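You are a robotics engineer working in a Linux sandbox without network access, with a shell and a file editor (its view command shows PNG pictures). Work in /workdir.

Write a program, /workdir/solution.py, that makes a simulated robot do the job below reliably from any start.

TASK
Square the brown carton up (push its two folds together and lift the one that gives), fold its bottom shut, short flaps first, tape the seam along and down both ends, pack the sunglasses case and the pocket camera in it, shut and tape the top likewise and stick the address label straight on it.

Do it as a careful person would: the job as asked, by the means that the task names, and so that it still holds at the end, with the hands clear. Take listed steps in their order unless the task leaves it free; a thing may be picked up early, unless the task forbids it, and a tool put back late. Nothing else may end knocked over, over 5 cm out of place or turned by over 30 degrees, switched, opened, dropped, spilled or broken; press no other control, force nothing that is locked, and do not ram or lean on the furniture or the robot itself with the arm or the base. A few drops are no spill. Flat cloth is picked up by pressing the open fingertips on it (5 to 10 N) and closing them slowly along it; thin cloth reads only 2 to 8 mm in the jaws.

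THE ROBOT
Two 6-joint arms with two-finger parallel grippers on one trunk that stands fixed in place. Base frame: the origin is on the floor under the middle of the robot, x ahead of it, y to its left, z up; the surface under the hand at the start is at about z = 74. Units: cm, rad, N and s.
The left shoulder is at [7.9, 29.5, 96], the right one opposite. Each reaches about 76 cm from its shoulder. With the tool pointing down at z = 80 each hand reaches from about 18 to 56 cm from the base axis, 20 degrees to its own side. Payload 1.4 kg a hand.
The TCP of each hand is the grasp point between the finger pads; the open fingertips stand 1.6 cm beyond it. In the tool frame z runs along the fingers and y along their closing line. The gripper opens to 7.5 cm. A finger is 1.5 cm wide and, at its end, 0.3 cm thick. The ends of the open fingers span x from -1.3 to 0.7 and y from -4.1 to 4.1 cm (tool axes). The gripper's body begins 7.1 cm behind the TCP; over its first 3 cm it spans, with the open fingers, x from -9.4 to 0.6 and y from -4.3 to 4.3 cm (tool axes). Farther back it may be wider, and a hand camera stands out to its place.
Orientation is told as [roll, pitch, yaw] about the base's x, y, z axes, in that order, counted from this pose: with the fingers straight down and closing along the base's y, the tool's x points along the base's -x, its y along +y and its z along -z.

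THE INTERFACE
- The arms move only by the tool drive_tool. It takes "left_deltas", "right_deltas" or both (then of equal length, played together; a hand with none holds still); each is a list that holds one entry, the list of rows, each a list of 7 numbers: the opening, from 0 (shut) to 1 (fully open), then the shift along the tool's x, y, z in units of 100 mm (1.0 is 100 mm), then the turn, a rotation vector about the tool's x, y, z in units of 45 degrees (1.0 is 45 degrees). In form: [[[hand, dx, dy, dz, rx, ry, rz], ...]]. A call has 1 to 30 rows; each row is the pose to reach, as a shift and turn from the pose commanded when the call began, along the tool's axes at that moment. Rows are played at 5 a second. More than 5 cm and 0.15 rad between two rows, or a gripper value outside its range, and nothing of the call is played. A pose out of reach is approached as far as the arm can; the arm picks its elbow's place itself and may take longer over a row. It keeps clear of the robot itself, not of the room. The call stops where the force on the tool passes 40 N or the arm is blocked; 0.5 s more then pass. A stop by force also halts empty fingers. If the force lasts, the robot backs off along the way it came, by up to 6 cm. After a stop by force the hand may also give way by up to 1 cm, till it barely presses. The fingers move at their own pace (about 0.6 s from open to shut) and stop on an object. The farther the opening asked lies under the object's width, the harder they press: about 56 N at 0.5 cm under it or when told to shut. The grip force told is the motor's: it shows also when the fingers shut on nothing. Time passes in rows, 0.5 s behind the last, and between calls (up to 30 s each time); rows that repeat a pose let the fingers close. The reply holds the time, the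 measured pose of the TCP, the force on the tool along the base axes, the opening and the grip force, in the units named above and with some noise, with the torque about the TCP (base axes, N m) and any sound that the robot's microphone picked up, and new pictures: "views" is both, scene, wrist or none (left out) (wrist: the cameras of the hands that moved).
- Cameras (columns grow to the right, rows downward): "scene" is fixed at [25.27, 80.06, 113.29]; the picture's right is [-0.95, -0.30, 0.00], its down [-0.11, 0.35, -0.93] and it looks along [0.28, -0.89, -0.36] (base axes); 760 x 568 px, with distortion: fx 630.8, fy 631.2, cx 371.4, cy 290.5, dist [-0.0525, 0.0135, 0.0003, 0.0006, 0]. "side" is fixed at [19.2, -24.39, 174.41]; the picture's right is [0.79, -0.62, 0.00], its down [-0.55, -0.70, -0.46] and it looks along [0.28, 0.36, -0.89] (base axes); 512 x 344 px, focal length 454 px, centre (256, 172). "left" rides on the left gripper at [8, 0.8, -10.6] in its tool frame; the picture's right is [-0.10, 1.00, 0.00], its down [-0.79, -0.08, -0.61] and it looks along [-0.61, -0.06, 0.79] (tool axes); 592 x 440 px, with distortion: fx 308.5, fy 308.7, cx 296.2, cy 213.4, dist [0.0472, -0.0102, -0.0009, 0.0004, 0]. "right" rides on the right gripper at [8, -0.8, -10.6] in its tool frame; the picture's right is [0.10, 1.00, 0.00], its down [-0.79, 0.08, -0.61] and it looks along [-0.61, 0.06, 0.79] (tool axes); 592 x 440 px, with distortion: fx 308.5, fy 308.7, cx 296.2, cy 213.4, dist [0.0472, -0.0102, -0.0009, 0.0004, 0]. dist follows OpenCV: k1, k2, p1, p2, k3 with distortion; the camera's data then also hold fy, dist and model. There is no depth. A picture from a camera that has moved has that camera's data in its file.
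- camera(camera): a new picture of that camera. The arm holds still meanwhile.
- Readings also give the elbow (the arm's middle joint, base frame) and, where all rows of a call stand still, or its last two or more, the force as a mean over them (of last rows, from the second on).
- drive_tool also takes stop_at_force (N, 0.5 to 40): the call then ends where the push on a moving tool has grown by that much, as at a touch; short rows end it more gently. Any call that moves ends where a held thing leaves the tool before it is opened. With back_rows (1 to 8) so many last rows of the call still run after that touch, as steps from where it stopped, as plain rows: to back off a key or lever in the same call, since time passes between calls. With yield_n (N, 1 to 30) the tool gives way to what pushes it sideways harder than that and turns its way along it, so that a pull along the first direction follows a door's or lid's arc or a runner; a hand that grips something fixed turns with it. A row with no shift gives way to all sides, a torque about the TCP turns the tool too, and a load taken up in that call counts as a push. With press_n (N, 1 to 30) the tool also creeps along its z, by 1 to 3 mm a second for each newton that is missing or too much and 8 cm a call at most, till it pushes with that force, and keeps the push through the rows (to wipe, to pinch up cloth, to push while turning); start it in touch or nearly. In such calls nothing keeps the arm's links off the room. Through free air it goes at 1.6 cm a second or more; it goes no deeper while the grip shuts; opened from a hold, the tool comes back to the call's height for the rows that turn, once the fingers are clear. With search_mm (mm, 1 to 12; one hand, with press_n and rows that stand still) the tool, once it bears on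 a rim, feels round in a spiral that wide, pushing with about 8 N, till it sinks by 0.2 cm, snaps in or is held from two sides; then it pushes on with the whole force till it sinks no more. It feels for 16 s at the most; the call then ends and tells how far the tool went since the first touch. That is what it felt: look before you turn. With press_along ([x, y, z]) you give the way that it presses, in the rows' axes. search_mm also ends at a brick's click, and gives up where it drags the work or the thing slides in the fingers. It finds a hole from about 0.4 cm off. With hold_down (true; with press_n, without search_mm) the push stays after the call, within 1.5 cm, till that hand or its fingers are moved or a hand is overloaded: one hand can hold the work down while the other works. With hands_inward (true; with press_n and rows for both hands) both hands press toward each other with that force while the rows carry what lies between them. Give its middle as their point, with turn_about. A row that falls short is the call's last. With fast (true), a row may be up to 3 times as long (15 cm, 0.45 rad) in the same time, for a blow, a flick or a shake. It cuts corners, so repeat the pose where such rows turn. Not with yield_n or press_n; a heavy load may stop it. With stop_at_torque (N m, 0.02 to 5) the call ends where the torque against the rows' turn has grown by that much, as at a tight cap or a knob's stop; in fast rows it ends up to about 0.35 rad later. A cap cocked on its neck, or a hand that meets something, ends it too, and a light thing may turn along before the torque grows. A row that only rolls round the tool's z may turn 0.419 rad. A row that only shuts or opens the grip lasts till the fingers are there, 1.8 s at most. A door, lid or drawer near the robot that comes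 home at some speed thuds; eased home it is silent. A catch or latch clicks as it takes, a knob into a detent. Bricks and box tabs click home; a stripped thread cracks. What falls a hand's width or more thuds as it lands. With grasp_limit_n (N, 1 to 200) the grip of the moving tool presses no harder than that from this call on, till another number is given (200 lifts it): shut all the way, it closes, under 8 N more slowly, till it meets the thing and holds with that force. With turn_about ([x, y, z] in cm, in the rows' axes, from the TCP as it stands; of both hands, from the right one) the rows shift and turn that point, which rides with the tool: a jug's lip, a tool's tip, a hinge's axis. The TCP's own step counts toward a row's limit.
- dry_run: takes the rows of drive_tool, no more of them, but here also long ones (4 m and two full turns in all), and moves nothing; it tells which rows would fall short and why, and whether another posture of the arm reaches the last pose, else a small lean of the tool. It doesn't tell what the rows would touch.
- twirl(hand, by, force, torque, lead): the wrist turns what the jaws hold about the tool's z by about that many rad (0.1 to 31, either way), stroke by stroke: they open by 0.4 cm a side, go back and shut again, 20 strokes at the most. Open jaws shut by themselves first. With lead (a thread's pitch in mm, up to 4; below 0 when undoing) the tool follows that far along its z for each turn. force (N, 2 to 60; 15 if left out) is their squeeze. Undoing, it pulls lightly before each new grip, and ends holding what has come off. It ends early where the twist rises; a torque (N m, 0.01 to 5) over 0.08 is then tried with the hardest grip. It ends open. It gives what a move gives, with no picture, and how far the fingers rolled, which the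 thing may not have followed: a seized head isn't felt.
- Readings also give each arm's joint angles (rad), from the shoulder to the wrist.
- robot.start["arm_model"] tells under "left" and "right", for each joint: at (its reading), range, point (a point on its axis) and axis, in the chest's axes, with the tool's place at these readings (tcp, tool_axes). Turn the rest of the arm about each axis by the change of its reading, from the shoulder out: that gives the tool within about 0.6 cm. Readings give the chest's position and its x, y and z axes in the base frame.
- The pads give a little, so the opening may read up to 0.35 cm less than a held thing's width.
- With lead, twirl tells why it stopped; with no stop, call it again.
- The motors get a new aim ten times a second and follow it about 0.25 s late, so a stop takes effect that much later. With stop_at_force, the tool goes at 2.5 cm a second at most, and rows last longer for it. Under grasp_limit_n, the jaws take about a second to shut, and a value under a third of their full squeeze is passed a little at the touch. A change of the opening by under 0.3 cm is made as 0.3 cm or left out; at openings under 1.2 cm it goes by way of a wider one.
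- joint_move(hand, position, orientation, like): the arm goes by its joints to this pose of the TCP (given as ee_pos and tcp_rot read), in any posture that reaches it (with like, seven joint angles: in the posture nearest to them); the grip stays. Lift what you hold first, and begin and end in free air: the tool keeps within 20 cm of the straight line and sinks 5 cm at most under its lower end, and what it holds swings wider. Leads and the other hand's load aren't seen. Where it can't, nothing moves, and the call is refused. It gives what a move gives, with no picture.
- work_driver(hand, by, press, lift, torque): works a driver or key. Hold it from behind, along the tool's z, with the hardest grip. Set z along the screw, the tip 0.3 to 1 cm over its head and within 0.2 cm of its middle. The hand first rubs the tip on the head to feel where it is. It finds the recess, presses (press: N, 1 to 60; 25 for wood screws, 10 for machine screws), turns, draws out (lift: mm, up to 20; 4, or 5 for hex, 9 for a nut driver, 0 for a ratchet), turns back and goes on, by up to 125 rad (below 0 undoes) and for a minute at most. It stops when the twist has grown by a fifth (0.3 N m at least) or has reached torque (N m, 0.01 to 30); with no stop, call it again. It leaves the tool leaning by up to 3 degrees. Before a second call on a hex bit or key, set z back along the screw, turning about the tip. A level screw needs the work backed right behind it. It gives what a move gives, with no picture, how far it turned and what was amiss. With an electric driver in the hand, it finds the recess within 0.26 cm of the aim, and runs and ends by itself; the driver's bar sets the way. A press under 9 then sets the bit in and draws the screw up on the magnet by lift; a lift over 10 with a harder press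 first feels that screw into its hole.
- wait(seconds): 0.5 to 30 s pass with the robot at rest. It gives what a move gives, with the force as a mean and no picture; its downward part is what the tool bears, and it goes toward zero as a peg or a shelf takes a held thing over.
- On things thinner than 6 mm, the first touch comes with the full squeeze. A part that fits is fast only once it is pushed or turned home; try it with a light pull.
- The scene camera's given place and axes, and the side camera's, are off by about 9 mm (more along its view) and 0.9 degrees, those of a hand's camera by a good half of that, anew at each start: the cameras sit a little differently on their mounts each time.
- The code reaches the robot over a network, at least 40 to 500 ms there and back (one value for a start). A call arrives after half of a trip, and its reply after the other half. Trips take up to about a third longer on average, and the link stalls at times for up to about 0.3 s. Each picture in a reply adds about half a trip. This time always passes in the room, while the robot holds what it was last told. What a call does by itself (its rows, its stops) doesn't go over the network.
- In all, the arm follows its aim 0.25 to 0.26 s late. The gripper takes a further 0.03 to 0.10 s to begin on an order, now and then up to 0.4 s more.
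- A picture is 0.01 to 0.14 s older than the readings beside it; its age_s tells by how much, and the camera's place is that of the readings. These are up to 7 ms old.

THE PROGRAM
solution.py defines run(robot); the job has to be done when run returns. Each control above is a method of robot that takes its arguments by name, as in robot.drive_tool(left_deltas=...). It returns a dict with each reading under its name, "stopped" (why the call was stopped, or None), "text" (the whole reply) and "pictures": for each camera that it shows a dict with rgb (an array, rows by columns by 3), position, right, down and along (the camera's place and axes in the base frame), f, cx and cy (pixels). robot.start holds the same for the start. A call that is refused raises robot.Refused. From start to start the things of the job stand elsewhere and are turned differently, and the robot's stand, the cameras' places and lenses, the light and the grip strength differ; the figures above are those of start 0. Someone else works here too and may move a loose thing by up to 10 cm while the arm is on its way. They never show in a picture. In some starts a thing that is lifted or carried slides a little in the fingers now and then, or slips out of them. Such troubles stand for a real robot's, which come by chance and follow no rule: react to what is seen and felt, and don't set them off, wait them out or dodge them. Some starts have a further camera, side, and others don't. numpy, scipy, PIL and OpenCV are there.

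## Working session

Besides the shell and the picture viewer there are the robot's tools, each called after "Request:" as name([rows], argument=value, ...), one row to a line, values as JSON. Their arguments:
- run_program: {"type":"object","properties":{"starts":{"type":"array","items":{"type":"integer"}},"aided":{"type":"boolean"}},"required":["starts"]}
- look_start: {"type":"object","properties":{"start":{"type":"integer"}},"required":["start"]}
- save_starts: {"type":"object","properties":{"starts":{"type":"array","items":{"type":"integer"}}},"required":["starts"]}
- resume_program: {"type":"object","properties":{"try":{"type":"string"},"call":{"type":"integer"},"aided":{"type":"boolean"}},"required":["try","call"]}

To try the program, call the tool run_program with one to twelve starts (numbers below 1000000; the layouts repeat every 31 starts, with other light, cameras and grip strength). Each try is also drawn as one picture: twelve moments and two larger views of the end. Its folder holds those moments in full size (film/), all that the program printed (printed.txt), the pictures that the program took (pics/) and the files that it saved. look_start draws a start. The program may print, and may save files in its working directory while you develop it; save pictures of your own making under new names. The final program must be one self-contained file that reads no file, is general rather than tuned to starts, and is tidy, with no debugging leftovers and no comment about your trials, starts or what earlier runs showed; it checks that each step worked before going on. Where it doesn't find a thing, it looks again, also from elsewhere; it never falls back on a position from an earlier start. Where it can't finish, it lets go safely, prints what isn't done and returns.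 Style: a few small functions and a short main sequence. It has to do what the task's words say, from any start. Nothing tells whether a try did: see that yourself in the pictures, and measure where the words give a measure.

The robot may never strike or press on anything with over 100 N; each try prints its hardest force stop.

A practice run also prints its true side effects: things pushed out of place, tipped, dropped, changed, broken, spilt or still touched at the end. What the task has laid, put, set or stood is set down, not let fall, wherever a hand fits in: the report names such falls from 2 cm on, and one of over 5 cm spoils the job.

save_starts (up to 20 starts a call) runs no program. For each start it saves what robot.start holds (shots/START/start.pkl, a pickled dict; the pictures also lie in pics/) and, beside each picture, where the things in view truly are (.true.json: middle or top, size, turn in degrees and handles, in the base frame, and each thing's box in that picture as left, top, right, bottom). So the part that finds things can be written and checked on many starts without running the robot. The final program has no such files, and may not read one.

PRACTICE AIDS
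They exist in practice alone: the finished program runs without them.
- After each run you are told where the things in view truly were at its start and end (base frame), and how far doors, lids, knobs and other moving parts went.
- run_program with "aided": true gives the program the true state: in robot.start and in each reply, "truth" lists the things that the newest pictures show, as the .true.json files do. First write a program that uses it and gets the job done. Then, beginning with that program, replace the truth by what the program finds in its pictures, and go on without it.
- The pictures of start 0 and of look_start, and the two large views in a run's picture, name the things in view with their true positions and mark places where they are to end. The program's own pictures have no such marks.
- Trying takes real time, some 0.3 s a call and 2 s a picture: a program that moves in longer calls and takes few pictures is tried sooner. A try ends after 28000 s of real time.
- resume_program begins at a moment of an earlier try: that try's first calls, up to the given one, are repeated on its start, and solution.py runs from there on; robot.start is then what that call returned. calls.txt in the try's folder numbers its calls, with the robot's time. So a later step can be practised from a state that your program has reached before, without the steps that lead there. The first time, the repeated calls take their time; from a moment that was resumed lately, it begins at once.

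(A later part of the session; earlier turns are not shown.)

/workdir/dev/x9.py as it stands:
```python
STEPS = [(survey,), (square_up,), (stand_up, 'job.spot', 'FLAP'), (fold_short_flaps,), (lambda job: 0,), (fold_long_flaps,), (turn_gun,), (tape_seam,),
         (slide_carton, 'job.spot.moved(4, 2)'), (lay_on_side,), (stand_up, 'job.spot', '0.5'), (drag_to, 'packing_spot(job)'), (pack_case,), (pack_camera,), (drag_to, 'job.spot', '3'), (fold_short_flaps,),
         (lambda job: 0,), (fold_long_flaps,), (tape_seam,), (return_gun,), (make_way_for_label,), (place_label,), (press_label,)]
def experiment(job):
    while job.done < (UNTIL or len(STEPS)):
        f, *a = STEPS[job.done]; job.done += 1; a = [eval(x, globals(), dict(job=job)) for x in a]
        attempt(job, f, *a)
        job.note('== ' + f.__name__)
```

```bash
cd /workdir && cat runs/093_start149/out.txt | tail -60; ls runs | tail -30
```

```text
dab miss [-0.1 -0.2 0.4] [41.7, 2.3, 86.7] y146.0 t28 [84.5, 89.0]
[928] pressed [41.7, 2.3, 86.7] y146.0 t28 [84.5, 89.0] L[41.9 6.4 87.9]e[0.1 0. -0. ] C[45.7,-0.9,79.2]y-127t90 bbf=90 btf=90 fbf=90 ftf=90 lbf=90 ltf=90 lw=90 rbf=90 rtf=90
[930] let go [41.5, 2.9, 84.5] y148.0 t0 [84.5, 84.6] L[39.5 8. 87.9]e[-0.1 0.1 0. ] C[45.7,-0.9,79.2]y-127t90 bbf=90 btf=90 fbf=90 ftf=90 lbf=90 ltf=90 lw=90 rbf=90 rtf=90
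dab miss [0.1 0.1 0.1] [41.5, 2.9, 84.5] y148.0 t0 [84.5, 84.6]
dab miss [-0. 0. 0.1] [41.5, 2.9, 84.5] y148.0 t0 [84.5, 84.6]
dab miss [-0.1 0.2 0.1] [41.5, 2.9, 84.5] y148.0 t0 [84.5, 84.6]
dab miss [-0. 0.2 0.1] [41.5, 2.9, 84.5] y148.0 t0 [84.5, 84.6]
dab miss [0. -0.1 0.2] [41.4, 2.9, 84.5] y148.0 t0 [84.5, 84.6]
dab miss [-0. 0. 0.2] [41.4, 2.9, 84.5] y148.0 t0 [84.5, 84.5]
[955] dabbed [41.4, 2.9, 84.5] y148.0 t0 [84.5, 84.5] L[44.7 3.3 86.5]e[0. -0.1 0.6] C[45.7,-0.9,79.2]y-127t90 bbf=90 btf=90 fbf=90 ftf=90 lbf=90 ltf=90 lw=90 rbf=90 rtf=90
[960] seen carton [39.4 3.1] -37 [5. 93. 86. 100. 83.] q82 err[0.2 0.1]0
[963] seen label [40.5 2.3] -122 q91 err[-0.2 -0.1]0
089_start138
089_start139
089_start140
089_start141
089_start142
089_start143
089_start144
089_start145
089_start146
089_start147
090_start146
090_start147
090_start148
090_start149
090_start150
090_start151
090_start152
090_start153
090_start154
090_start155
090_start156
090_start160
091_start149
091_start150
091_start155
091_start180
091_start181
091_start186
092_start149
093_start149
```

```bash
cd /workdir && timeout 550 dev/mock 0 25 26 2>&1 | tail -20; dev/final; diff <(cat tmp/solution_090.py) solution.py
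```

```text
 | AttributeError: 'NoneType' object has no attribute 'at' |   File "sol", line 1995, in let_go_of_label |   File "sol", line 2201, in experiment |   File "sol", line 2185, in run | Traceback (most recent call last):
 | AttributeError: 'NoneType' object has no attribute 'at' |   File "sol", line 1995, in let_go_of_label |   File "sol", line 2201, in experiment |   File "sol", line 2185, in run | Traceback (most recent call last):
 | AttributeError: 'NoneType' object has no attribute 'at' |   File "sol", line 1995, in let_go_of_label |   File "sol", line 2201, in experiment |   File "sol", line 2185, in run | Traceback (most recent call last):
calls 1 seconds 1.6
- r.reach 1 26:-0.1@0
unused in module {'weight'}
undefined set()
2044 lines; longest 165
1047c1047,1048
<         return hand.ease([way.shifted(0.9 * hand.side * flat.R[:, 1]), high], job.blocks())
---
>         overshoot = 3.5 if hand.side > 0 else 0    # to push hard, the arm is sent well beyond where it is
>         return min(hand.ease([way.shifted(0.9 * hand.side * flat.R[:, 1]), high], job.blocks()), clearance(hand.balls(way), [DECK]) - overshoot)
1064,1065c1065,1067
<     shifts = sorted(itertools.product(range(-14, 5, 2), range(-7, 8), (0, 0.5, 1)), key=lambda shift: norm(shift * vec(1, 1, flat.yaw / 4)))
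<     goal, = easiest([(level(*flat.p + vec(dx, dy, 0), flat.yaw * (1 - share)),) for dx, dy, share in shifts], ease)
---
>     angles = vec(flat.yaw, flat.yaw / 2, 0, -8, 8) - flat.yaw
>     shifts = sorted(itertools.product(range(-14, 5, 2), range(-7, 8), angles), key=lambda shift: norm(vec(*shift) / (1, 1, 4)))
>     goal, = easiest([(Frame(flat.p + (dx, dy, 0), flat.R).turned(angle),) for dx, dy, angle in shifts], ease)
1657c1659
<     points = np.linspace(item.p - 0.5 * forward, place.p + 0.3 * forward, int(norm(place.p - item.p) / 3) + 2) + (SIZES[name][2] / 2 - 0.3) * Z
---
>     points = np.linspace(item.p - 0.5 * forward, place.p - 0.3 * forward, int(norm(place.p - item.p) / 3) + 2) + (SIZES[name][2] / 2 - 0.3) * Z
1663c1665
<     over, near, *ways = path(*easiest(itertools.product((0, 15, -15, 30, -30), (0, -90, 90)), lambda *option: hand.ease(path(*option), blocks)))
---
>     over, near, *ways = path(*easiest(itertools.product((0, 15, -15, 30, -30), (-90, 90)), lambda *option: hand.ease(path(*option), blocks)))
1719c1721
<     expect(hand.holds(SIZES[name][0], 0.6) or hand.holds(SIZES[name][2], 1.1), f"the {name} is not in the jaws")
---
>     expect(hand.holds(SIZES[name][0], 0.8) or hand.holds(SIZES[name][2], 1.1), f"the {name} is not in the jaws")
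1815c1817
<         return vec(-4.4 - 0.55 * sind(self.turned) ** 2, -2 * sind(self.turned), 0)
---
>         return vec(-np.interp(abs(self.turned), (15, 75, 90, 105), (4.4, 4.9, 4.95, 5.45)), -2 * sind(self.turned), 0)
1888,1894c1890,1901
<     before, way = pinch.reaching(label)
<     approach(job, {hand: before}, 96)
<     hand.settle(before)
<     hand.move(way, step=1, hold=1, steer=0.5)
<     shut = pinch.resting_on(label)
<     hand.move(shut.jaws(0), step=0.5, hold=4, grasp_limit_n=20)
<     hand.move(shut.shifted(3 * Z), above(hand, shut, 99), step=1.5)
---
>     """Pinch the label's end and lift it. Where the jaws catch on the feeder, try further out."""
>     for place in (label.moved(-out) for out in (0, 0.4, 0.8)):
>         (before, way), shut = pinch.reaching(place), pinch.resting_on(place)
>         approach(job, {hand: before}, 96)
>         hand.settle(before)
>         hand.move(way, step=1, hold=1, steer=0.5)
>         hand.move(shut.jaws(0), step=0.5, hold=4, grasp_limit_n=20)
>         if hand.miss()[2] < 1.4 and hand.holds(0, 0.4):
>             hand.move(shut.shifted(3 * Z), above(hand, shut, 99), step=1.5)
>             return
>         hand.move(way, way, before, step=0.7)
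>     raise Trouble("the jaws caught on the label feeder")
1928c1935
<     hand.move(way.pushing(-7 * Z), step=1, hold=3)
---
>     hand.move(way.shifted(-0.8 * Z), way.pushing(-7 * Z), step=0.7, hold=3)
1938c1945
<     point = goal.at(3.8) + 2 * holder.way.R[:, 2] @ goal.R[:, 1] * goal.R[:, 1]
---
>     point = goal.at(3) + 2 * holder.way.R[:, 2] @ goal.R[:, 1] * goal.R[:, 1]
```

```bash
cd /workdir && cat src/f_label.py src/g_main.py
```

```text
# ---------------------------------------------------------------- the label

OFF_SEAM = 2.3    # from the seam to the label's middle


class Pinch(NamedTuple):
    """How the jaws hold the label's end: turned from end-on toward a side, and sloping along it and across it."""
    turned: float
    roll: float
    pitch: float
    twist: float

    @property
    def point(self):
        return vec(-np.interp(abs(self.turned), (15, 75, 90, 105), (4.4, 4.9, 4.95, 5.45)), -2 * sind(self.turned), 0)

    def way(self, label):
        return Way(label.at(*self.point) + 0.1 * Z, label.R @ turn(Y, self.pitch) @ tool(self.turned, 90 - self.twist, self.roll), 0)

    def reaching(self, label):
        """The open jaws before the label, and round its end."""
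        way = self.way(label).shifted(-0.3 * Z).jaws(3.2)
        return way.shifted(-3.5 * way.R[:, 2] * (1, 1, 0)), way

    def hanging(self, way):
        """The label as it hangs from the jaws."""
        R = way.R @ tool(self.turned, 90, self.roll).T
        return Frame(way.p + R @ (BENDS_AT * X - self.point), R @ turn(Y, SAG)).moved(-BENDS_AT)

    def resting_on(self, label):
        """The shut jaws, as high as their slope lifts the end of a label that lies flat."""
        way = self.way(label)
        held = self.hanging(way)
        return way.shifted((label.p[2] - min(held.at(BENDS_AT, y)[2] for y in (-LABEL_WIDTH / 2, LABEL_WIDTH / 2))) * Z)


def pinches_in_reach(job, label):
    """The hands and pinches that get at the label on its feeder, those first that bend it least, and how easily they do."""
    def ease(hand, pinch):
        before, way = pinch.reaching(label)
        reach = min(hand.joints(w)[1] for w in (before, way, way.shifted(3 * Z))) / 6
        return min(reach, clearance(hand.balls(way), job.blocks("label")) / 0.3, clearance(hand.balls(before), [DECK, TABLE_TOP]))

    def awkwardness(option):
        hand, pinch = option
        return np.degrees(np.arccos(abs(pinch.way(label).R[2, 1]))) + abs(pinch.turned) / 2 + 20 * (hand.side > 0)
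    pinches = itertools.starmap(Pinch, itertools.product(np.linspace(-105, 105, 29), (-90, 90), (15, 25), (0, 8, 16)))
    options = [(*option, ease(*option)) for option in sorted(itertools.product(job.rig.hands, pinches), key=awkwardness)]
    enough = min(0.5, max(option[2] for option in options))
    return [option for option in options if option[2] >= enough]


def label_plan(pinches, label, box):
    """The hand and pinch to take the label with, its goal on the carton, the pinch there, and how easy all that is."""
    carton = [(box.moved(z=-HIGH / 2 - 0.3), CARTON)]

    @functools.cache
    def laying(hand, turned, roll):
        def ease(goal, pinch):
            way = pinch.resting_on(goal)
            return min(hand.joints(way.shifted(8 * Z))[1] / 8, hand.ease([way], carton) / 0.7, 1.5 - pinch.twist / 40)
        goals = [Frame(box.at(x, 0, 0.45), box.R @ turn(Z, -90 * hand.side)) for x in (OFF_SEAM, -OFF_SEAM)]
        option = easiest([(goal, Pinch(turned, roll, pitch, twist)) for twist in (0, 10, 20, 30) for pitch in (25, 35, 15) for goal in goals], ease)
        return *option, ease(*option)

    def ease(hand, pinch, at_feeder):
        arm = np.vstack([part(way) for way in pinch.reaching(label) for part in (hand.balls, hand.forearm)])
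        return min(at_feeder, clearance(arm, carton) / 1.5, laying(hand, *pinch[:2])[2])
    hand, pinch, at_feeder = easiest(pinches, ease)
    return hand, pinch, *laying(hand, *pinch[:2])[:2], ease(hand, pinch, at_feeder)


def make_way_for_label(job):
    """Slide the carton aside if it stands in the way of the arm that has to fetch the label."""
    box, pinches = job.find_upright(), pinches_in_reach(job, job.feeder)

    def ease(place):
        if place is not box and not (job.is_free(place.moved(z=TABLE - place.p[2]), 10, 2.5) and place.p[0] < job.leaflet.p[0] - 18):
            return -100
        return label_plan(pinches, job.feeder, place)[-1] / (0.6 if place is box else 1)
    shifts = sorted(itertools.product((0, 3, 6, 9), range(0, 25, 4), (0, 20, 40)), key=lambda shift: norm(vec(*shift) / (1, 1, 4)))
    place, = easiest([(box,)] + [(Frame(box.p + (dx, dy, 0), box.R).turned(angle),) for dx, dy, angle in shifts[1:]], ease)
    job.note("way", place.p - box.p, place.yaw, ease(place))
    if place is not box:
        slide_carton(job, place)


def take_label(job, hand, pinch, label):
    """Pinch the label's end and lift it. Where the jaws catch on the feeder, try further out."""
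    for place in (label.moved(-out) for out in (0, 0.4, 0.8)):
        (before, way), shut = pinch.reaching(place), pinch.resting_on(place)
        approach(job, {hand: before}, 96)
        hand.settle(before)
        hand.move(way, step=1, hold=1, steer=0.5)
        job.snap(hand.name)
        job.note("at label", job.lab())
        hand.move(shut.jaws(0), step=0.5, hold=4, grasp_limit_n=20)
        job.note("pinched", job.lab())
        if hand.miss()[2] < 1.4 and hand.holds(0, 0.4):
            hand.move(shut.shifted(3 * Z), above(hand, shut, 99), step=1.5)
            job.note("lifted", job.lab())
            return
        hand.move(way, way, before, step=0.7)
    raise Trouble("the jaws caught on the label feeder")


def facing_way(hand, thing, clear_of):
    """A pose whose camera looks at a flat thing as squarely as the arm allows."""
    way = functools.partial(viewing_way, thing.p)

    def ease(*option):
        return min(hand.ease([way(*option)]), gap_between(hand.balls(way(*option)), clear_of) / 5, way(*option).p[2] - 96)
    options = itertools.product(range(0, 360, 20), (30, 42, 54), (36, 30))
    return way(*easiest(sorted(options, key=lambda option: tool(*option[:2])[:, 2] @ thing.R[:, 2]), ease))


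def lay_label(job, hand, pinch, goal):
    """Line the hanging label up by the other hand's camera, set its far end down, and lower the rest."""
    hover = pinch.way(goal)
    hover = hover.shifted((goal.p[2] + 3 - corners_of(label_parts(pinch.hanging(hover)))[:, 2].min()) * Z)
    job.rig.travel({hand: above(hand, hover, 99)})
    hand.settle(hover)
    job.rig.travel({hand.other: facing_way(hand.other, pinch.hanging(hover), hand.balls(hover))})
    label = job.find_hanging_label(hand.other, pinch.hanging(hover))
    lies_at = heading(label.R @ turn(Y, -SAG) @ X) + max(0, pinch.turned) / 17    # as its held end does, but for a swing about the pinched corner
    straighten = turn(Z, goal.yaw - lies_at)
    from_bend = straighten @ (hover.p - label.at(BENDS_AT)) + LABEL_WIDTH / 2 * abs(label.R[2, 1]) * Z
    ways = [Way(goal.at(LABEL_LENGTH / 2) + (BENDS_AT - LABEL_LENGTH / 2) * goal.R @ turn(Y, slope) @ X + from_bend, straighten @ hover.R)
            for slope in np.linspace(pinch.pitch + SAG, 1, 5)]
    job.note("hanging", job.lab(), heading(straighten[:, 0]))
    hand.settle(ways[0].shifted(2 * Z))
    job.label = goal
    for way in ways:
        hand.move(way, step=1, hold=1, steer=0.5)
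        job.note("lay", job.lab())


def dab(hand, way):
    hand.move(way.shifted(2 * Z), hold=1, steer=0.8)
    hand.move(way.shifted(-0.8 * Z), way.pushing(-7 * Z), step=0.7, hold=3)


def dabbing_ways(hand, point):
    outward = heading(point - shoulder(hand.side))
    return [(hand, Way(point, tool(outward + aside, lean), 0)) for lean in (20, 35, 50) for aside in (0, 30, -30, 60, -60)]


def let_go_of_label(job, holder, goal):
    """Pin the label's far end with the other hand, and take the jaws off it."""
    point = goal.at(3) + 2 * holder.way.R[:, 2] @ goal.R[:, 1] * goal.R[:, 1]
    leaving = holder.way.shifted(-3 * unit(holder.way.R[:, 2] * (1, 1, 0))).jaws(1.2)
    away = [(above(holder, leaving.shifted(-share * (4 * leaving.R[:, 2] + 5 * goal.R[:, 0])), 97),) for share in (1, 0.5, 0)]

    def ease(hand, way):
        return min(gap_between(hand.balls(way), holder.balls(holder.way)) / 3, hand.ease([way, way.shifted(4 * Z)]))
    hand, way = easiest(dabbing_ways(holder.other, point), ease)
    job.rig.travel({hand: above(hand, way.shifted(-8 * way.R[:, 2]), 96)})
    dab(hand, way)
    job.note("pressed", job.lab())
    holder.set_jaws(1.2)
    holder.move(leaving, step=0.7, hold=1)
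    job.note("let go", job.lab())
    holder.move(*easiest(away, lambda way: holder.ease([way])))
    job.rig.travel({holder: rest_way(holder, 15)})
    holder.aside = True
    hand.move(way.shifted(2 * Z))
    withdraw(job, hand)


def place_label(job):
    if job.label is None:
        label, box = job.find_label_on_feeder(), job.find_upright()
        hand, taking, goal, laying, _ = label_plan(pinches_in_reach(job, label), label, box)
        job.note("plan", hand.name, *taking, _, *laying[2:], round(box.local(goal.p)[0]))
        take_label(job, hand, taking, label)
        lay_label(job, hand, laying, goal)
        let_go_of_label(job, hand, goal)


def press_label(job):
    """Press the label on all over, and see that it sits straight."""
    points = [job.label.at(along, across) for along, across in itertools.product((3.8, 0, -3.8), (-2.2, 2.2))]
    options = [option for hand in job.rig.hands for option in dabbing_ways(hand, job.label.p)]
    hand, way = easiest(sorted(options, key=lambda option: option[1].R[2, 2].round(2)),
                        lambda hand, way: hand.ease([way._replace(p=point + 2 * Z) for point in points]))
    approach(job, {hand: way._replace(p=points[0] + 2 * Z)}, 96)
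    for point in points:
        dab(hand, way._replace(p=point))
        hand.move(way._replace(p=point + 2 * Z))
    job.note("dabbed", job.lab())
    withdraw(job, hand)
    box = job.find_upright()
    job.label = job.find("label", label_parts, job.label, job.rig.hands, span=4)[0]
    expect(abs(wrap(job.label.yaw - box.yaw, 90)) < 10 and norm(job.label.p - box.p) < 5, "the label does not sit straight on the carton")


# ---------------------------------------------------------------- the job

def open_carton(job):
    attempt(job, survey)
    attempt(job, square_up)


def fold_flaps(job):
    attempt(job, fold_short_flaps)
    attempt(job, fold_long_flaps)


def shut_bottom(job):
    attempt(job, stand_up, job.spot, FLAP)
    fold_flaps(job)


def tape_bottom(job):
    attempt(job, turn_gun)
    attempt(job, tape_seam)


def fill_carton(job):
    attempt(job, slide_carton, job.spot.moved(4, 2))
    attempt(job, lay_on_side)
    attempt(job, stand_up, job.spot, 0.5)
    attempt(job, drag_to, packing_spot(job))
    attempt(job, pack_case)
    attempt(job, pack_camera)


def shut_top(job):
    attempt(job, drag_to, job.spot, 3)
    fold_flaps(job)


def tape_top(job):
    attempt(job, tape_seam)
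    attempt(job, return_gun)


def stick_label(job):
    attempt(job, make_way_for_label)
    attempt(job, place_label)
    attempt(job, press_label)


def run(robot):
    job = Job(robot)
    stages = [open_carton, shut_bottom, tape_bottom, fill_carton, shut_top, tape_top, stick_label]
    for k, stage in enumerate(stages):
        try:
            stage(job)
        except Trouble:
            print("Not done:", ", ".join(left.__name__.replace("_", " ") for left in stages[k:]))
            return
    print("The carton is packed, taped and labelled.")
```

```bash
cd /workdir && dev/mk x9.py && timeout 550 dev/mock 0 25 26 2>&1 | tail -20; dev/final; cp solution.py tmp/solution_094.py
```

```text
 | TypeError: cannot unpack non-iterable int object |   File "sol", line 917, in find_label_on_feeder |   File "sol", line 2017, in place_label |   File "sol", line 1025, in attempt |   File "sol", line 2195, in experiment |   File "sol", line 2185, in run
 | TypeError: cannot unpack non-iterable int object |   File "sol", line 917, in find_label_on_feeder |   File "sol", line 2017, in place_label |   File "sol", line 1025, in attempt |   File "sol", line 2195, in experiment |   File "sol", line 2185, in run
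 | TypeError: cannot unpack non-iterable int object |   File "sol", line 917, in find_label_on_feeder |   File "sol", line 2017, in place_label |   File "sol", line 1025, in attempt |   File "sol", line 2195, in experiment |   File "sol", line 2185, in run
calls 552 seconds 927.0
stand_up r.deck 3 25:-0.5@1218 0:-0.3@1217 26:-0.2@1217
grip_gun l.things 3 0:-0.1@1450 25:-0.1@1450 26:-0.1@1450
release_gun l.things 3 0:-0.1@1463 25:-0.1@1463 26:-0.1@1463
grip_item r.reach 1 0:1.4@1753
grip_item r.things 3 0:-0.1@1755 25:-0.1@1755 26:-0.1@1755
pack r.reach 1 0:2.6@1802
slide_item r.things 1 0:-0.2@1704
lay_strip arms 1 26:0.9@1620
unused in module {'weight'}
undefined set()
2044 lines; longest 165
```

```bash
cd /workdir && cat src/b3_job.py
```

```text
# ---------------------------------------------------------------- finding the things

def viewing_way(point, azimuth, slant, distance, roll=0.0):
    """A pose that has a point in the free half of the hand's picture."""
    sight = tool(azimuth, slant, roll)
    R = sight @ turn(Y, 17)
    return Way(point - distance * sight[:, 2] + R @ vec(-8, 0, 12.2), R, WIDE)


def safe_to_look(job, hand, way):
    """Whether a hand can go to a way, well over the things on the table and away from the robot itself."""
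    q, margin = hand.joints(way)
    if margin < 9 or q[2] > 116:
        return False
    balls = hand.balls(way)
    return ((balls[:, 2] - balls[:, 3]).min() > 92 and balls[:, 0].max() < 56 and clearance(balls, SHOULDERS) > 2
            and clearance(balls, job.carton_space()) > 2 and gap_between(balls, hand.other.balls(rest_way(hand.other, 15))) > 6)


def varied_viewpoints(job, hand, point, count):
    """Poses to see a point from that differ as much as they can in every joint, in the order of the wrist's roll."""
    options = itertools.product(range(-180, 180, 20), (20, 35, 50, 62), (36, 46), (-90, -45, 0, 45, 90))
    ways = [way for way in (viewing_way(point, *option) for option in options) if safe_to_look(job, hand, way)]
    angles = np.array([hand.joints(way)[0] for way in ways])
    scaled, chosen = angles / angles.std(0), [0]
    while len(chosen) < count:
        chosen.append(np.linalg.norm(scaled[:, None] - scaled[chosen], axis=2).min(1).argmax())
    return [ways[k] for k in sorted(chosen, key=lambda k: angles[k, 5])]


def open_to_view(job, point, hand, way):
    """1 if the line of sight from a way to a point passes well clear of the label feeder."""
    if job.feeder is None or norm(point - job.feeder.p) < 5:
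        return 1
    sight = unit(way.p + way.R @ (hand.mount.p - FINGERTIP) - point)
    return clearance(beads(point + 4 * sight, point + 20 * sight, 0, 9), job.feeder_blocks()) / 5


def next_viewpoint(job, hands, point, views):
    """The handiest hand and pose to see a point from, well away from where the views were taken."""
    def viewpoints():
        options = itertools.product(range(-120, 121, 15), (-4, 8, 20, 32, 44, 56), (30, 36, 44, 52), (0, -45, 45))
        for (aside, *more), hand in itertools.product(sorted(options, key=lambda option: abs(option - vec(0, 30, 44, 0)) @ (1, 2, 2, 0.7)), hands):
            way = viewing_way(point, heading(point - shoulder(hand.side)) + aside, *more)
            if all(norm(way.p - view.reading.at(*FINGERTIP)) > 9 for view in views[-3:]) and safe_to_look(job, hand, way):
                yield hand, way
    return easiest(viewpoints(), functools.partial(open_to_view, job, point)) or (hands[0], rest_way(hands[0], -10))


def view_from(job, hand, way):
    job.rig.travel({hand: way, hand.other: rest_way(hand.other, 15)}, must_arrive=False)
    return take_views(job.rig, [hand])


def take_views(rig, hands):
    rig.call("wait", seconds=0.6)
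    return [hand.look() for hand in hands]


def calibrate(rig, views, flat):
    """Work out the arms' errors from views of the flat carton. Tells where it lies and how well each view agrees."""
    def sighting(view):
        """The carton's edges in one view, wherever the arm's errors have put them."""
        rough = search(tube_parts, flat, [view], 7, range(-12, 13, 3))[0]

        def scene(numbers):
            return tube_parts(rough.child(nudge(numbers)))
        return view.edges(scene(fit(scene, np.zeros(6), (2, 2, 1, 3, 3, 3), [view])[0]), 3)

    def scene(numbers):
        for view in views:
            view.camera = view.hand.camera(view.reading, numbers[3:].reshape(2, -1)[int(view.hand.side < 0)])
        return corners_of(tube_parts(level(*numbers[:2], TABLE, numbers[2])))

    def misses(numbers):
        corners = scene(numbers)
        return np.concatenate([found.misses(view, corners) for found, view in zip(edges, views)])
    spread = np.r_[10, 10, 20, ERROR_SPREAD, ERROR_SPREAD] / 4    # edge points share their errors, so they count for less
    numbers = guess = np.r_[flat.p[:2], flat.yaw, np.zeros(len(spread) - 3)]
    edges = [sighting(view) for view in views]
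    for scale in (20, 6, 2, 0.7, 0.7):
        numbers = solve(misses, numbers, guess, spread, scale, rounds=1)
        corners, flat = scene(numbers), level(*numbers[:2], TABLE, numbers[2])
        if scale <= 2:
            edges = [view.edges(tube_parts(flat), 3 + scale) for view in views]
    for hand, errors in zip(rig.hands, numbers[3:].reshape(2, -1)):
        hand.errors = errors
    return flat, vec(*(found.agreeing(view, corners) for found, view in zip(edges, views)))


def table_edge(views):
    """How far ahead of the robot the pale table begins."""
    xs = np.arange(14, 42, 0.5)
    rows = [np.linspace((x, -15, TABLE), (x, 40, TABLE), 100) for x in xs]
    pale, in_sight = np.transpose([sum(view.share("white", row) for view in views) for row in rows])
    shares = pale / (in_sight + 20)
    return xs[(shares[3:] - shares[:-3]).argmax()] + 0.75


class Job:
    """The robot, and what it knows of the things on the table."""

    def __init__(self, robot):
        self.rig = Rig(robot)
        self.carton = self.gun = self.gun_home = self.gun_board = self.tray = self.feeder = self.leaflet = self.edge = self.spot = self.tape_spot = self.label = None
        self.loose = {}    # what still lies on the tray
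        self.opened = 2.0    # the angle between the carton's walls
        self.flaps = np.zeros(4)    # how far the left, right, far and near flap are folded in
        self.carton_seen_at = None    # after how many moves

    def is_shut(self):
        return self.flaps[2:].min() > 80

    def carton_space(self):
        """A block that holds the carton and its flaps."""
        if self.carton is None:
            return []
        top = self.carton.p[2] + (FLAP * cosd(self.flaps.min()) if self.carton.p[2] > TABLE else SHORT * sind(self.opened) + 1)
        return [(level(*self.carton.p[:2], TABLE, self.carton.yaw), vec(13, 13, top - TABLE))]

    def blocks(self, *but):
        """What the hands have to keep clear of."""
        blocks = [*self.boards(), *self.feeder_blocks(), (self.leaflet, vec(5, 26, 15))]
        blocks += [(frame, SIZES[name] / 2) for name, frame in self.loose.items() if name not in but]
        blocks += [(Frame(self.gun.at(*ROLL), turn(Z, angle)), vec(4.9, 2.7, 2.9)) for angle in (0, 60, 120)]
        return blocks + [(self.gun.moved(-9.3, -1.7), vec(6, 1.1, 1.7)), (self.gun.moved(11, -3.5), vec(4.3, 2.8, 2.9))]

    def feeder_blocks(self):
        return [(self.feeder.moved(2.9, 0, -3.8), vec(5.4, 5.9, 3.75)), (self.feeder.moved(-2.85, 0, -0.15), vec(0.35, 4.8, 0.1))]

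    def boards(self):
        return [(self.tray, TRAY), (self.gun_board, GUN_BOARD)]

    def room_around(self, spot, half):
        """How far a rectangle on the table is from the tray and the tape gun's board."""
        grid = itertools.product(np.linspace(-half[0], half[0], 7), np.linspace(-half[1], half[1], 9), TRAY[2:])
        return clearance(np.pad(spot.p + np.array(list(grid)) @ spot.R.T, ((0, 0), (0, 1))), self.boards())

    def is_free(self, spot, from_edge, from_tray):
        """Whether the carton can stand on a spot."""
        return spot.p[0] >= self.edge + from_edge and self.room_around(spot, CARTON) > from_tray

    def free_spot(self, x, yaw):
        """The place nearest to the robot's middle where the carton can stand."""
        return easiest([(level(x, y, TABLE, yaw),) for y in np.arange(0, 20, 0.5)], lambda spot: self.is_free(spot, 0, 2.5))[0]

    def find(self, what, model, guess, hands, enough=0.62, **options):
        """Look for a thing from one place after another, till it is plain or two looks agree. Two hands look first from where they rest."""
        views, aim = [], guess
        for _ in range(7):
            views += view_from(self, *next_viewpoint(self, hands, aim.p, views)) if views or len(hands) == 1 else take_views(self.rig, hands)
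            frame, shape, share = locate(model, guess, views[-3:], **options)
            self.seen(what, frame, shape, share, views[-3:], model)
            if share > enough or share > 0.45 and aim is not guess and frame.near(aim, 0.7, 4):
                self.rig.travel({hand: rest_way(hand) for hand in self.rig.hands})
                return frame, shape, views[-3:]
            aim = frame if share > 0.35 else guess
        raise Trouble(f"the {what} was not found")

    def find_lying(self, angles, foot=FLAP):
        """Where the carton lies, and how far it is open: about one of the angles."""
        if self.carton_seen_at != self.rig.moves:
            self.carton, (self.opened,), _ = self.find("lying carton", functools.partial(tube_parts, foot=foot), level(*self.carton.p[:2], TABLE, self.carton.yaw),
                                                       self.rig.hands, shapes=[(angle,) for angle in angles], slack=(3,))
            self.carton_seen_at = self.rig.moves
        return self.carton

    def find_upright(self):
        """Where the carton stands. A flap that plainly stands otherwise than expected is noted."""
        if self.carton_seen_at != self.rig.moves:
            self.carton, shape, views = self.find("carton", carton_parts, self.carton, self.rig.hands, shapes=[(0, *self.flaps)], slack=CARTON_SLACK)
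            self.carton_seen_at = self.rig.moves
            for k, others in enumerate([] if self.is_shut() else [(0, 28, 86)] * 2 + [(0, 52)] * 2):
                angles = (shape[k + 1], *others)
                scores = [sum(view.agreement(carton_parts(self.carton, *shape[:k + 1], angle, *shape[k + 2:]), ZERO[None])[0] for view in views) for angle in angles]
                if max(scores) > scores[0] + 7:
                    self.flaps[k] = angles[np.argmax(scores)]
                    self.note("FLAP", k, vec(*scores))
        return self.carton

    def find_gun(self):
        self.gun = self.find("tape gun", gun_parts, self.gun, [self.rig.left], 0.75)[0]
        return self.gun

    def resting_at(self, name, place):
        """An item at a place, on the tray or beside it."""
        floor = TRAY_TOP if (abs(self.tray.local(place.p)) < TRAY)[:2].all() else TABLE
        return level(*place.p[:2], floor + SIZES[name][2] / 2, place.yaw)

    def find_loose(self, name):
        found, _, views = self.find(name, MODELS[name], self.loose[name], [self.rig.right], span=13, turns=range(-48, 49, 6))
        self.loose[name] = locate(MODELS[name], self.resting_at(name, found), views, 1, (0,))[0]
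        return self.loose[name]

    def find_label_on_feeder(self):
        self.feeder, _, views = self.find("label", feeder_parts, self.feeder, [self.rig.right], span=13, turns=range(-48, 49, 6))
        white, in_sight = sum(view.share("white", np.linspace(self.feeder.at(-2, y), self.feeder.at(5, y), 20)) for view in views for y in (-3, 0, 3))
        expect(white > in_sight / 4, "the label is not on its feeder")
        return self.feeder

    def last_look(self, hand, what, frame):
        """Where the hand that is about to take a thing sees it, unless it has been moved."""
        views = [hand.look()]
        (near, _, share), (anywhere, _, best) = locate(MODELS[what], frame, views, 1, (0,)), locate(MODELS[what], frame, views)
        self.seen(what, near, (), share, views, MODELS[what])
        expect(best < max(0.5, share + 0.05) or anywhere.near(frame, 2, 10), f"the {what} has been moved")
        return near if share > 0.5 else frame

    def find_hanging_label(self, hand, guess):
        def label(numbers):
            return guess.moved(BENDS_AT).child(nudge(numbers[:6])).moved(-BENDS_AT)

        def scene(numbers):
            return hanging_parts(label(numbers), numbers[6])
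        views = take_views(self.rig, [hand])
        starts = [vec(x, y, 0, 0, 0, angle, SAG) for x, y, angle in itertools.product((0, 1.5), (0, -1.5, 1.5), (0, -12, 12))]
        numbers, (share,) = max((fit(scene, start, (0.6, 0.6, 0.4, 3, 5, 8, 6), views, (20, 14, 8, 5, 3)) for start in starts), key=lambda found: found[1][0])
        self.seen("hanging", label(numbers), numbers, share, views, lambda frame, *numbers: scene(vec(*numbers)))
        expect(share > 0.22, "the label is not in the jaws")
        return label(numbers)


def get_to_know_arms(job):
    """Find the flat carton and use it to work out the arms' errors. Tells the views that were taken of it."""
    rig = job.rig
    rig.travel({hand: above(hand, hand.way, 103) for hand in rig.hands})
    for swing in (-40, -25, -55):
        rig.travel({hand: rest_way(hand, swing) for hand in rig.hands})
        flat = search(tube_parts, level(45, 20, TABLE, 0), take_views(rig, rig.hands), 18, range(-40, 41, 5))[0]
        views = [view for hand in rig.hands for way in varied_viewpoints(job, hand, flat.at(0, -SHORT / 2), 9) for view in view_from(job, hand, way)]
        job.carton, shares = calibrate(rig, views, flat)
        job.note("calibrated", (shares * 100).round(), *(hand.errors for hand in rig.hands))
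        if np.median(shares) > 0.6:
            return views
    raise Trouble("the flat carton was not found")


def survey(job):
    job.edge = table_edge(get_to_know_arms(job))
    job.gun = job.find("tape gun", gun_parts, level(45, 41, GUN_HEIGHT, 0), [job.rig.left], 0.75, span=16)[0]
    job.gun_board = job.gun.moved(0.7, 0, TABLE + TRAY[2] - GUN_HEIGHT)
    job.tray = job.find("tray", tray_parts, level(48, -23, TABLE + TRAY[2], 0), [job.rig.right], 0.5, span=20, turns=range(0, 360, 10))[0]
    job.loose = on_tray(job.tray)
    job.feeder = job.loose["label"]
    job.leaflet = level(max(60, job.carton.p[0] + 15) + 5, job.carton.p[1] - SHORT / 2, TABLE, 0)
    job.spot, job.tape_spot = job.free_spot(max(36, job.edge + 8.5), 0), job.free_spot(max(38.5, job.edge + 10.5), TAPING_YAW)
```

Request:
run_program(starts=[187,211,212,217,210,209,208,203,191,188,189,190])

```text
start 187: the program ran to its end; ended at 1670 s after 1010 calls; force stops 0; side effects: none; picture: runs/094_start187/film.png
truly, at the start (base frame, cm): brown carton middle [46.2, 15.2, 74.2], turned -83.0 degrees; sunglasses case middle [37.5, -25.2, 77.1], turned -98.0 degrees; brown carton inside top [41.8, 14.7, 81.3], turned -83.0 degrees; pocket camera middle [29.3, -24.1, 76.9], turned -98.0 degrees; address label middle [49.2, -26.8, 82.7], turned -98.0 degrees; brown carton left bottom flap middle [37.7, 17.2, 74.8], turned to 0.0 degrees (shut 90.0, open 0.0); brown carton front bottom flap middle [37.7, 14.2, 74.2], turned to 0.0 degrees (shut 90.0, open 0.0); brown carton back bottom flap middle [39.4, 0.3, 75.1], turned to 0.0 degrees (shut 90.0, open 0.0); brown carton left wall middle [45.9, 18.2, 74.8], turned to 2.0 degrees (shut 90.0, open 0.0); brown carton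 right bottom flap middle [40.1, -2.6, 74.4], turned to -0.0 degrees (shut 90.0, open 0.0); lost property board middle [42.0, -25.8, 74.6], turned -98.0 degrees; brown carton back wall middle [47.9, 1.3, 75.1], turned to 178.0 degrees (shut 90.0, open 0.0); blue tape gun middle [36.9, 35.3, 78.1], turned 0.0 degrees; label feeder middle [51.8, -27.1, 78.9], turned -98.0 degrees; brown carton left top flap middle [54.1, 19.2, 74.8], turned to 0.0 degrees (shut 90.0, open 0.0); tape gun board middle [37.6, 35.3, 74.6], turned -91.0 degrees
truly, at the end (base frame, cm): brown carton middle [44.8, -4.3, 79.2], turned -130.0 degrees; sunglasses case middle [36.9, 3.7, 76.6], turned 51.0 degrees; brown carton inside top [39.3, 0.3, 74.8], turned -130.0 degrees; pocket camera middle [42.3, -1.3, 76.4], turned 49.0 degrees; address label middle [40.9, -1.5, 84.5], turned -39.0 degrees; brown carton right top flap middle [35.0, -4.8, 83.9], turned to 90.0 degrees (shut 90.0, open 0.0); brown carton back top flap middle [36.4, 2.6, 84.3], turned to 90.2 degrees (shut 90.0, open 0.0); brown carton right wall middle [32.7, -7.5, 79.2], turned to 89.8 degrees (shut 90.0, open 0.0); brown carton back wall middle [33.7, 4.9, 79.2], turned to 90.2 degrees (shut 90.0, open 0.0); brown carton left top flap middle [43.5, 5.3, 83.9], turned to 90.0 degrees (shut 90.0, open 0.0); brown carton front top flap middle [42.0, -2.0, 84.3], turned to 90.3 degrees (shut 90.0, open 0.0); brown carton left wall middle [45.8, 8.1, 79.2], turned to 89.8 degrees (shut 90.0, open 0.0); brown carton back bottom flap middle [36.4, 2.6, 74.2], turned to 90.0 degrees (shut 90.0, open 0.0); blue tape gun middle [36.5, 35.3, 78.1], turned 0.0 degrees; lost property board middle [42.0, -25.8, 74.6], turned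 -98.0 degrees; brown carton left bottom flap middle [43.5, 5.3, 74.5], turned to 89.7 degrees (shut 90.0, open 0.0)
truly, parts that move: brown carton left bottom flap turns from 90 (shut) to 0 (open) degrees: 0 at the start, 0 to 146.6 on the way, 89.7 at the end; brown carton front bottom flap turns from 90 (shut) to 0 (open) degrees: 0 at the start, 0 to 90.4 on the way, 90 at the end; brown carton back bottom flap turns from 90 (shut) to 0 (open) degrees: 0 at the start, -11.9 to 90.3 on the way, 90 at the end; brown carton left wall turns from 90 (shut) to 0 (open) degrees: 2 at the start, 2 to 135 on the way, 89.8 at the end; brown carton right bottom flap turns from 90 (shut) to 0 (open) degrees: -0 at the start, -0 to 147.8 on the way, 89.7 at the end; brown carton back wall turns from 90 (shut) to 0 (open) degrees: 178 at the start, 45 to 178 on the way, 90.2 at the end; brown carton left top flap turns from 90 (shut) to 0 (open) degrees: 0 at the start, 0 to 138.2 on the way, 90 at the end; brown carton right wall turns from 90 (shut) to 0 (open) degrees: 2 at the start, 2 to 135 on the way, 89.8 at the end
pack_camera: the camera is not in the jaws
The carton is packed, taped and labelled.

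start 211: the program ran to its end; ended at 1658 s after 999 calls; force stops 0; side effects: none; picture: runs/094_start211/film.png
truly, at the start (base frame, cm): brown carton middle [42.3, 9.9, 74.2], turned -91.0 degrees; sunglasses case middle [52.4, -28.2, 77.1], turned 91.0 degrees; brown carton inside top [37.8, 10.0, 81.3], turned -91.0 degrees; pocket camera middle [60.7, -28.0, 76.9], turned 91.0 degrees; address label middle [40.6, -28.5, 82.7], turned 91.0 degrees; brown carton left bottom flap middle [34.1, 13.1, 74.8], turned to 0.0 degrees (shut 90.0, open 0.0); brown carton front bottom flap middle [33.7, 10.1, 74.2], turned to 0.0 degrees (shut 90.0, open 0.0); brown carton left wall middle [42.4, 12.9, 74.8], turned to 2.0 degrees (shut 90.0, open 0.0); brown carton back bottom flap middle [33.4, -3.9, 75.1], turned to 0.0 degrees (shut 90.0, open 0.0); brown carton back wall middle [42.0, -4.1, 75.1], turned to 178.0 degrees (shut 90.0, open 0.0); brown carton right bottom flap middle [33.7, -6.9, 74.4], turned to -0.0 degrees (shut 90.0, open 0.0); brown carton left top flap middle [50.6, 12.8, 74.8], turned to 0.0 degrees (shut 90.0, open 0.0); brown carton front top flap middle [50.9, 9.7, 74.2], turned to 0.0 degrees (shut 90.0, open 0.0); brown carton right wall middle [42.0, -7.1, 74.4], turned to 2.0 degrees (shut 90.0, open 0.0); label feeder middle [38.0, -28.6, 78.9], turned 91.0 degrees; brown carton back top flap middle [50.6, -4.3, 75.1], turned to 0.0 degrees (shut 90.0, open 0.0)
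truly, at the end (base frame, cm): brown carton middle [44.9, -0.7, 79.2], turned -128.0 degrees; sunglasses case middle [36.5, 6.7, 76.6], turned 54.0 degrees; brown carton inside top [39.3, 3.7, 74.8], turned -128.0 degrees; pocket camera middle [42.8, 2.5, 76.4], turned 51.0 degrees; address label middle [41.4, 2.9, 84.5], turned 145.0 degrees; brown carton back top flap middle [36.4, 5.9, 84.3], turned to 90.2 degrees (shut 90.0, open 0.0); brown carton right top flap middle [35.1, -1.5, 83.9], turned to 89.9 degrees (shut 90.0, open 0.0); brown carton back wall middle [33.6, 8.1, 79.2], turned to 90.4 degrees (shut 90.0, open 0.0); brown carton left top flap middle [43.3, 8.9, 83.9], turned to 89.9 degrees (shut 90.0, open 0.0); brown carton right wall middle [32.9, -4.3, 79.2], turned to 89.6 degrees (shut 90.0, open 0.0); brown carton front top flap middle [42.1, 1.5, 84.3], turned to 90.3 degrees (shut 90.0, open 0.0); label feeder middle [38.1, -28.6, 78.9], turned 91.0 degrees; brown carton left wall middle [45.5, 11.7, 79.2], turned to 89.6 degrees (shut 90.0, open 0.0); brown carton back bottom flap middle [36.4, 5.9, 74.2], turned to 90.0 degrees (shut 90.0, open 0.0); brown carton left bottom flap middle [43.3, 8.9, 74.5], turned to 89.7 degrees (shut 90.0, open 0.0); blue tape gun middle [42.7, 31.9, 78.1], turned -8.0 degrees
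truly, parts that move: brown carton left bottom flap turns from 90 (shut) to 0 (open) degrees: 0 at the start, 0 to 146.8 on the way, 89.7 at the end; brown carton front bottom flap turns from 90 (shut) to 0 (open) degrees: 0 at the start, 0 to 90.4 on the way, 90 at the end; brown carton left wall turns from 90 (shut) to 0 (open) degrees: 2 at the start, 2 to 135 on the way, 89.6 at the end; brown carton back bottom flap turns from 90 (shut) to 0 (open) degrees: 0 at the start, -12.1 to 90.3 on the way, 90 at the end; brown carton back wall turns from 90 (shut) to 0 (open) degrees: 178 at the start, 45 to 178 on the way, 90.4 at the end; brown carton right bottom flap turns from 90 (shut) to 0 (open) degrees: -0 at the start, -0.1 to 148.5 on the way, 89.7 at the end; brown carton left top flap turns from 90 (shut) to 0 (open) degrees: 0 at the start, 0 to 138.2 on the way, 89.9 at the end; brown carton front top flap turns from 90 (shut) to 0 (open) degrees: 0 at the start, -14.8 to 90.3 on the way, 90.3 at the end
The carton is packed, taped and labelled.

start 212: the program ran to its end; ended at 1543 s after 994 calls; force stops 0; side effects: none; picture: runs/094_start212/film.png
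truly, at the start (base frame, cm): brown carton middle [41.0, 21.0, 74.2], turned -94.0 degrees; sunglasses case middle [39.4, -20.2, 77.1], turned -152.0 degrees; brown carton inside top [36.5, 21.3, 81.3], turned -94.0 degrees; pocket camera middle [35.4, -12.9, 76.9], turned -152.0 degrees; address label middle [45.0, -30.6, 82.7], turned -152.0 degrees; brown carton left bottom flap middle [32.9, 24.6, 74.8], turned to 0.0 degrees (shut 90.0, open 0.0); brown carton left wall middle [41.2, 24.0, 74.8], turned to 2.0 degrees (shut 90.0, open 0.0); brown carton front bottom flap middle [32.3, 21.6, 74.2], turned to 0.0 degrees (shut 90.0, open 0.0); brown carton left top flap middle [49.4, 23.5, 74.8], turned to 0.0 degrees (shut 90.0, open 0.0); brown carton front top flap middle [49.6, 20.4, 74.2], turned to 0.0 degrees (shut 90.0, open 0.0); brown carton back bottom flap middle [31.4, 7.6, 75.1], turned to 0.0 degrees (shut 90.0, open 0.0); brown carton back wall middle [40.0, 7.1, 75.1], turned to 178.0 degrees (shut 90.0, open 0.0); blue tape gun middle [39.1, 41.9, 78.1], turned 4.0 degrees; brown carton right bottom flap middle [31.6, 4.6, 74.4], turned to -0.0 degrees (shut 90.0, open 0.0); brown carton right wall middle [39.8, 4.0, 74.4], turned to 2.0 degrees (shut 90.0, open 0.0); brown carton back top flap middle [48.6, 6.5, 75.1], turned to 0.0 degrees (shut 90.0, open 0.0)
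truly, at the end (base frame, cm): brown carton middle [44.0, 3.2, 79.2], turned -129.0 degrees; sunglasses case middle [35.8, 10.9, 76.6], turned 52.0 degrees; brown carton inside top [38.4, 7.7, 74.8], turned -129.0 degrees; pocket camera middle [41.7, 6.4, 76.4], turned 52.0 degrees; address label middle [40.0, 5.6, 84.5], turned -39.0 degrees; brown carton back top flap middle [35.5, 9.9, 84.3], turned to 90.2 degrees (shut 90.0, open 0.0); brown carton right top flap middle [34.2, 2.5, 83.9], turned to 90.0 degrees (shut 90.0, open 0.0); brown carton back wall middle [32.7, 12.1, 79.2], turned to 90.3 degrees (shut 90.0, open 0.0); brown carton left top flap middle [42.5, 12.8, 83.9], turned to 90.0 degrees (shut 90.0, open 0.0); brown carton front top flap middle [41.2, 5.4, 84.3], turned to 90.3 degrees (shut 90.0, open 0.0); brown carton right wall middle [32.0, -0.3, 79.2], turned to 89.7 degrees (shut 90.0, open 0.0); brown carton left wall middle [44.7, 15.6, 79.2], turned to 89.7 degrees (shut 90.0, open 0.0); brown carton back bottom flap middle [35.5, 9.9, 74.2], turned to 90.0 degrees (shut 90.0, open 0.0); brown carton left bottom flap middle [42.5, 12.8, 74.5], turned to 89.7 degrees (shut 90.0, open 0.0); lost property board middle [41.6, -24.4, 74.6], turned -151.0 degrees; brown carton front bottom flap middle [41.2, 5.4, 74.2], turned to 90.0 degrees (shut 90.0, open 0.0)
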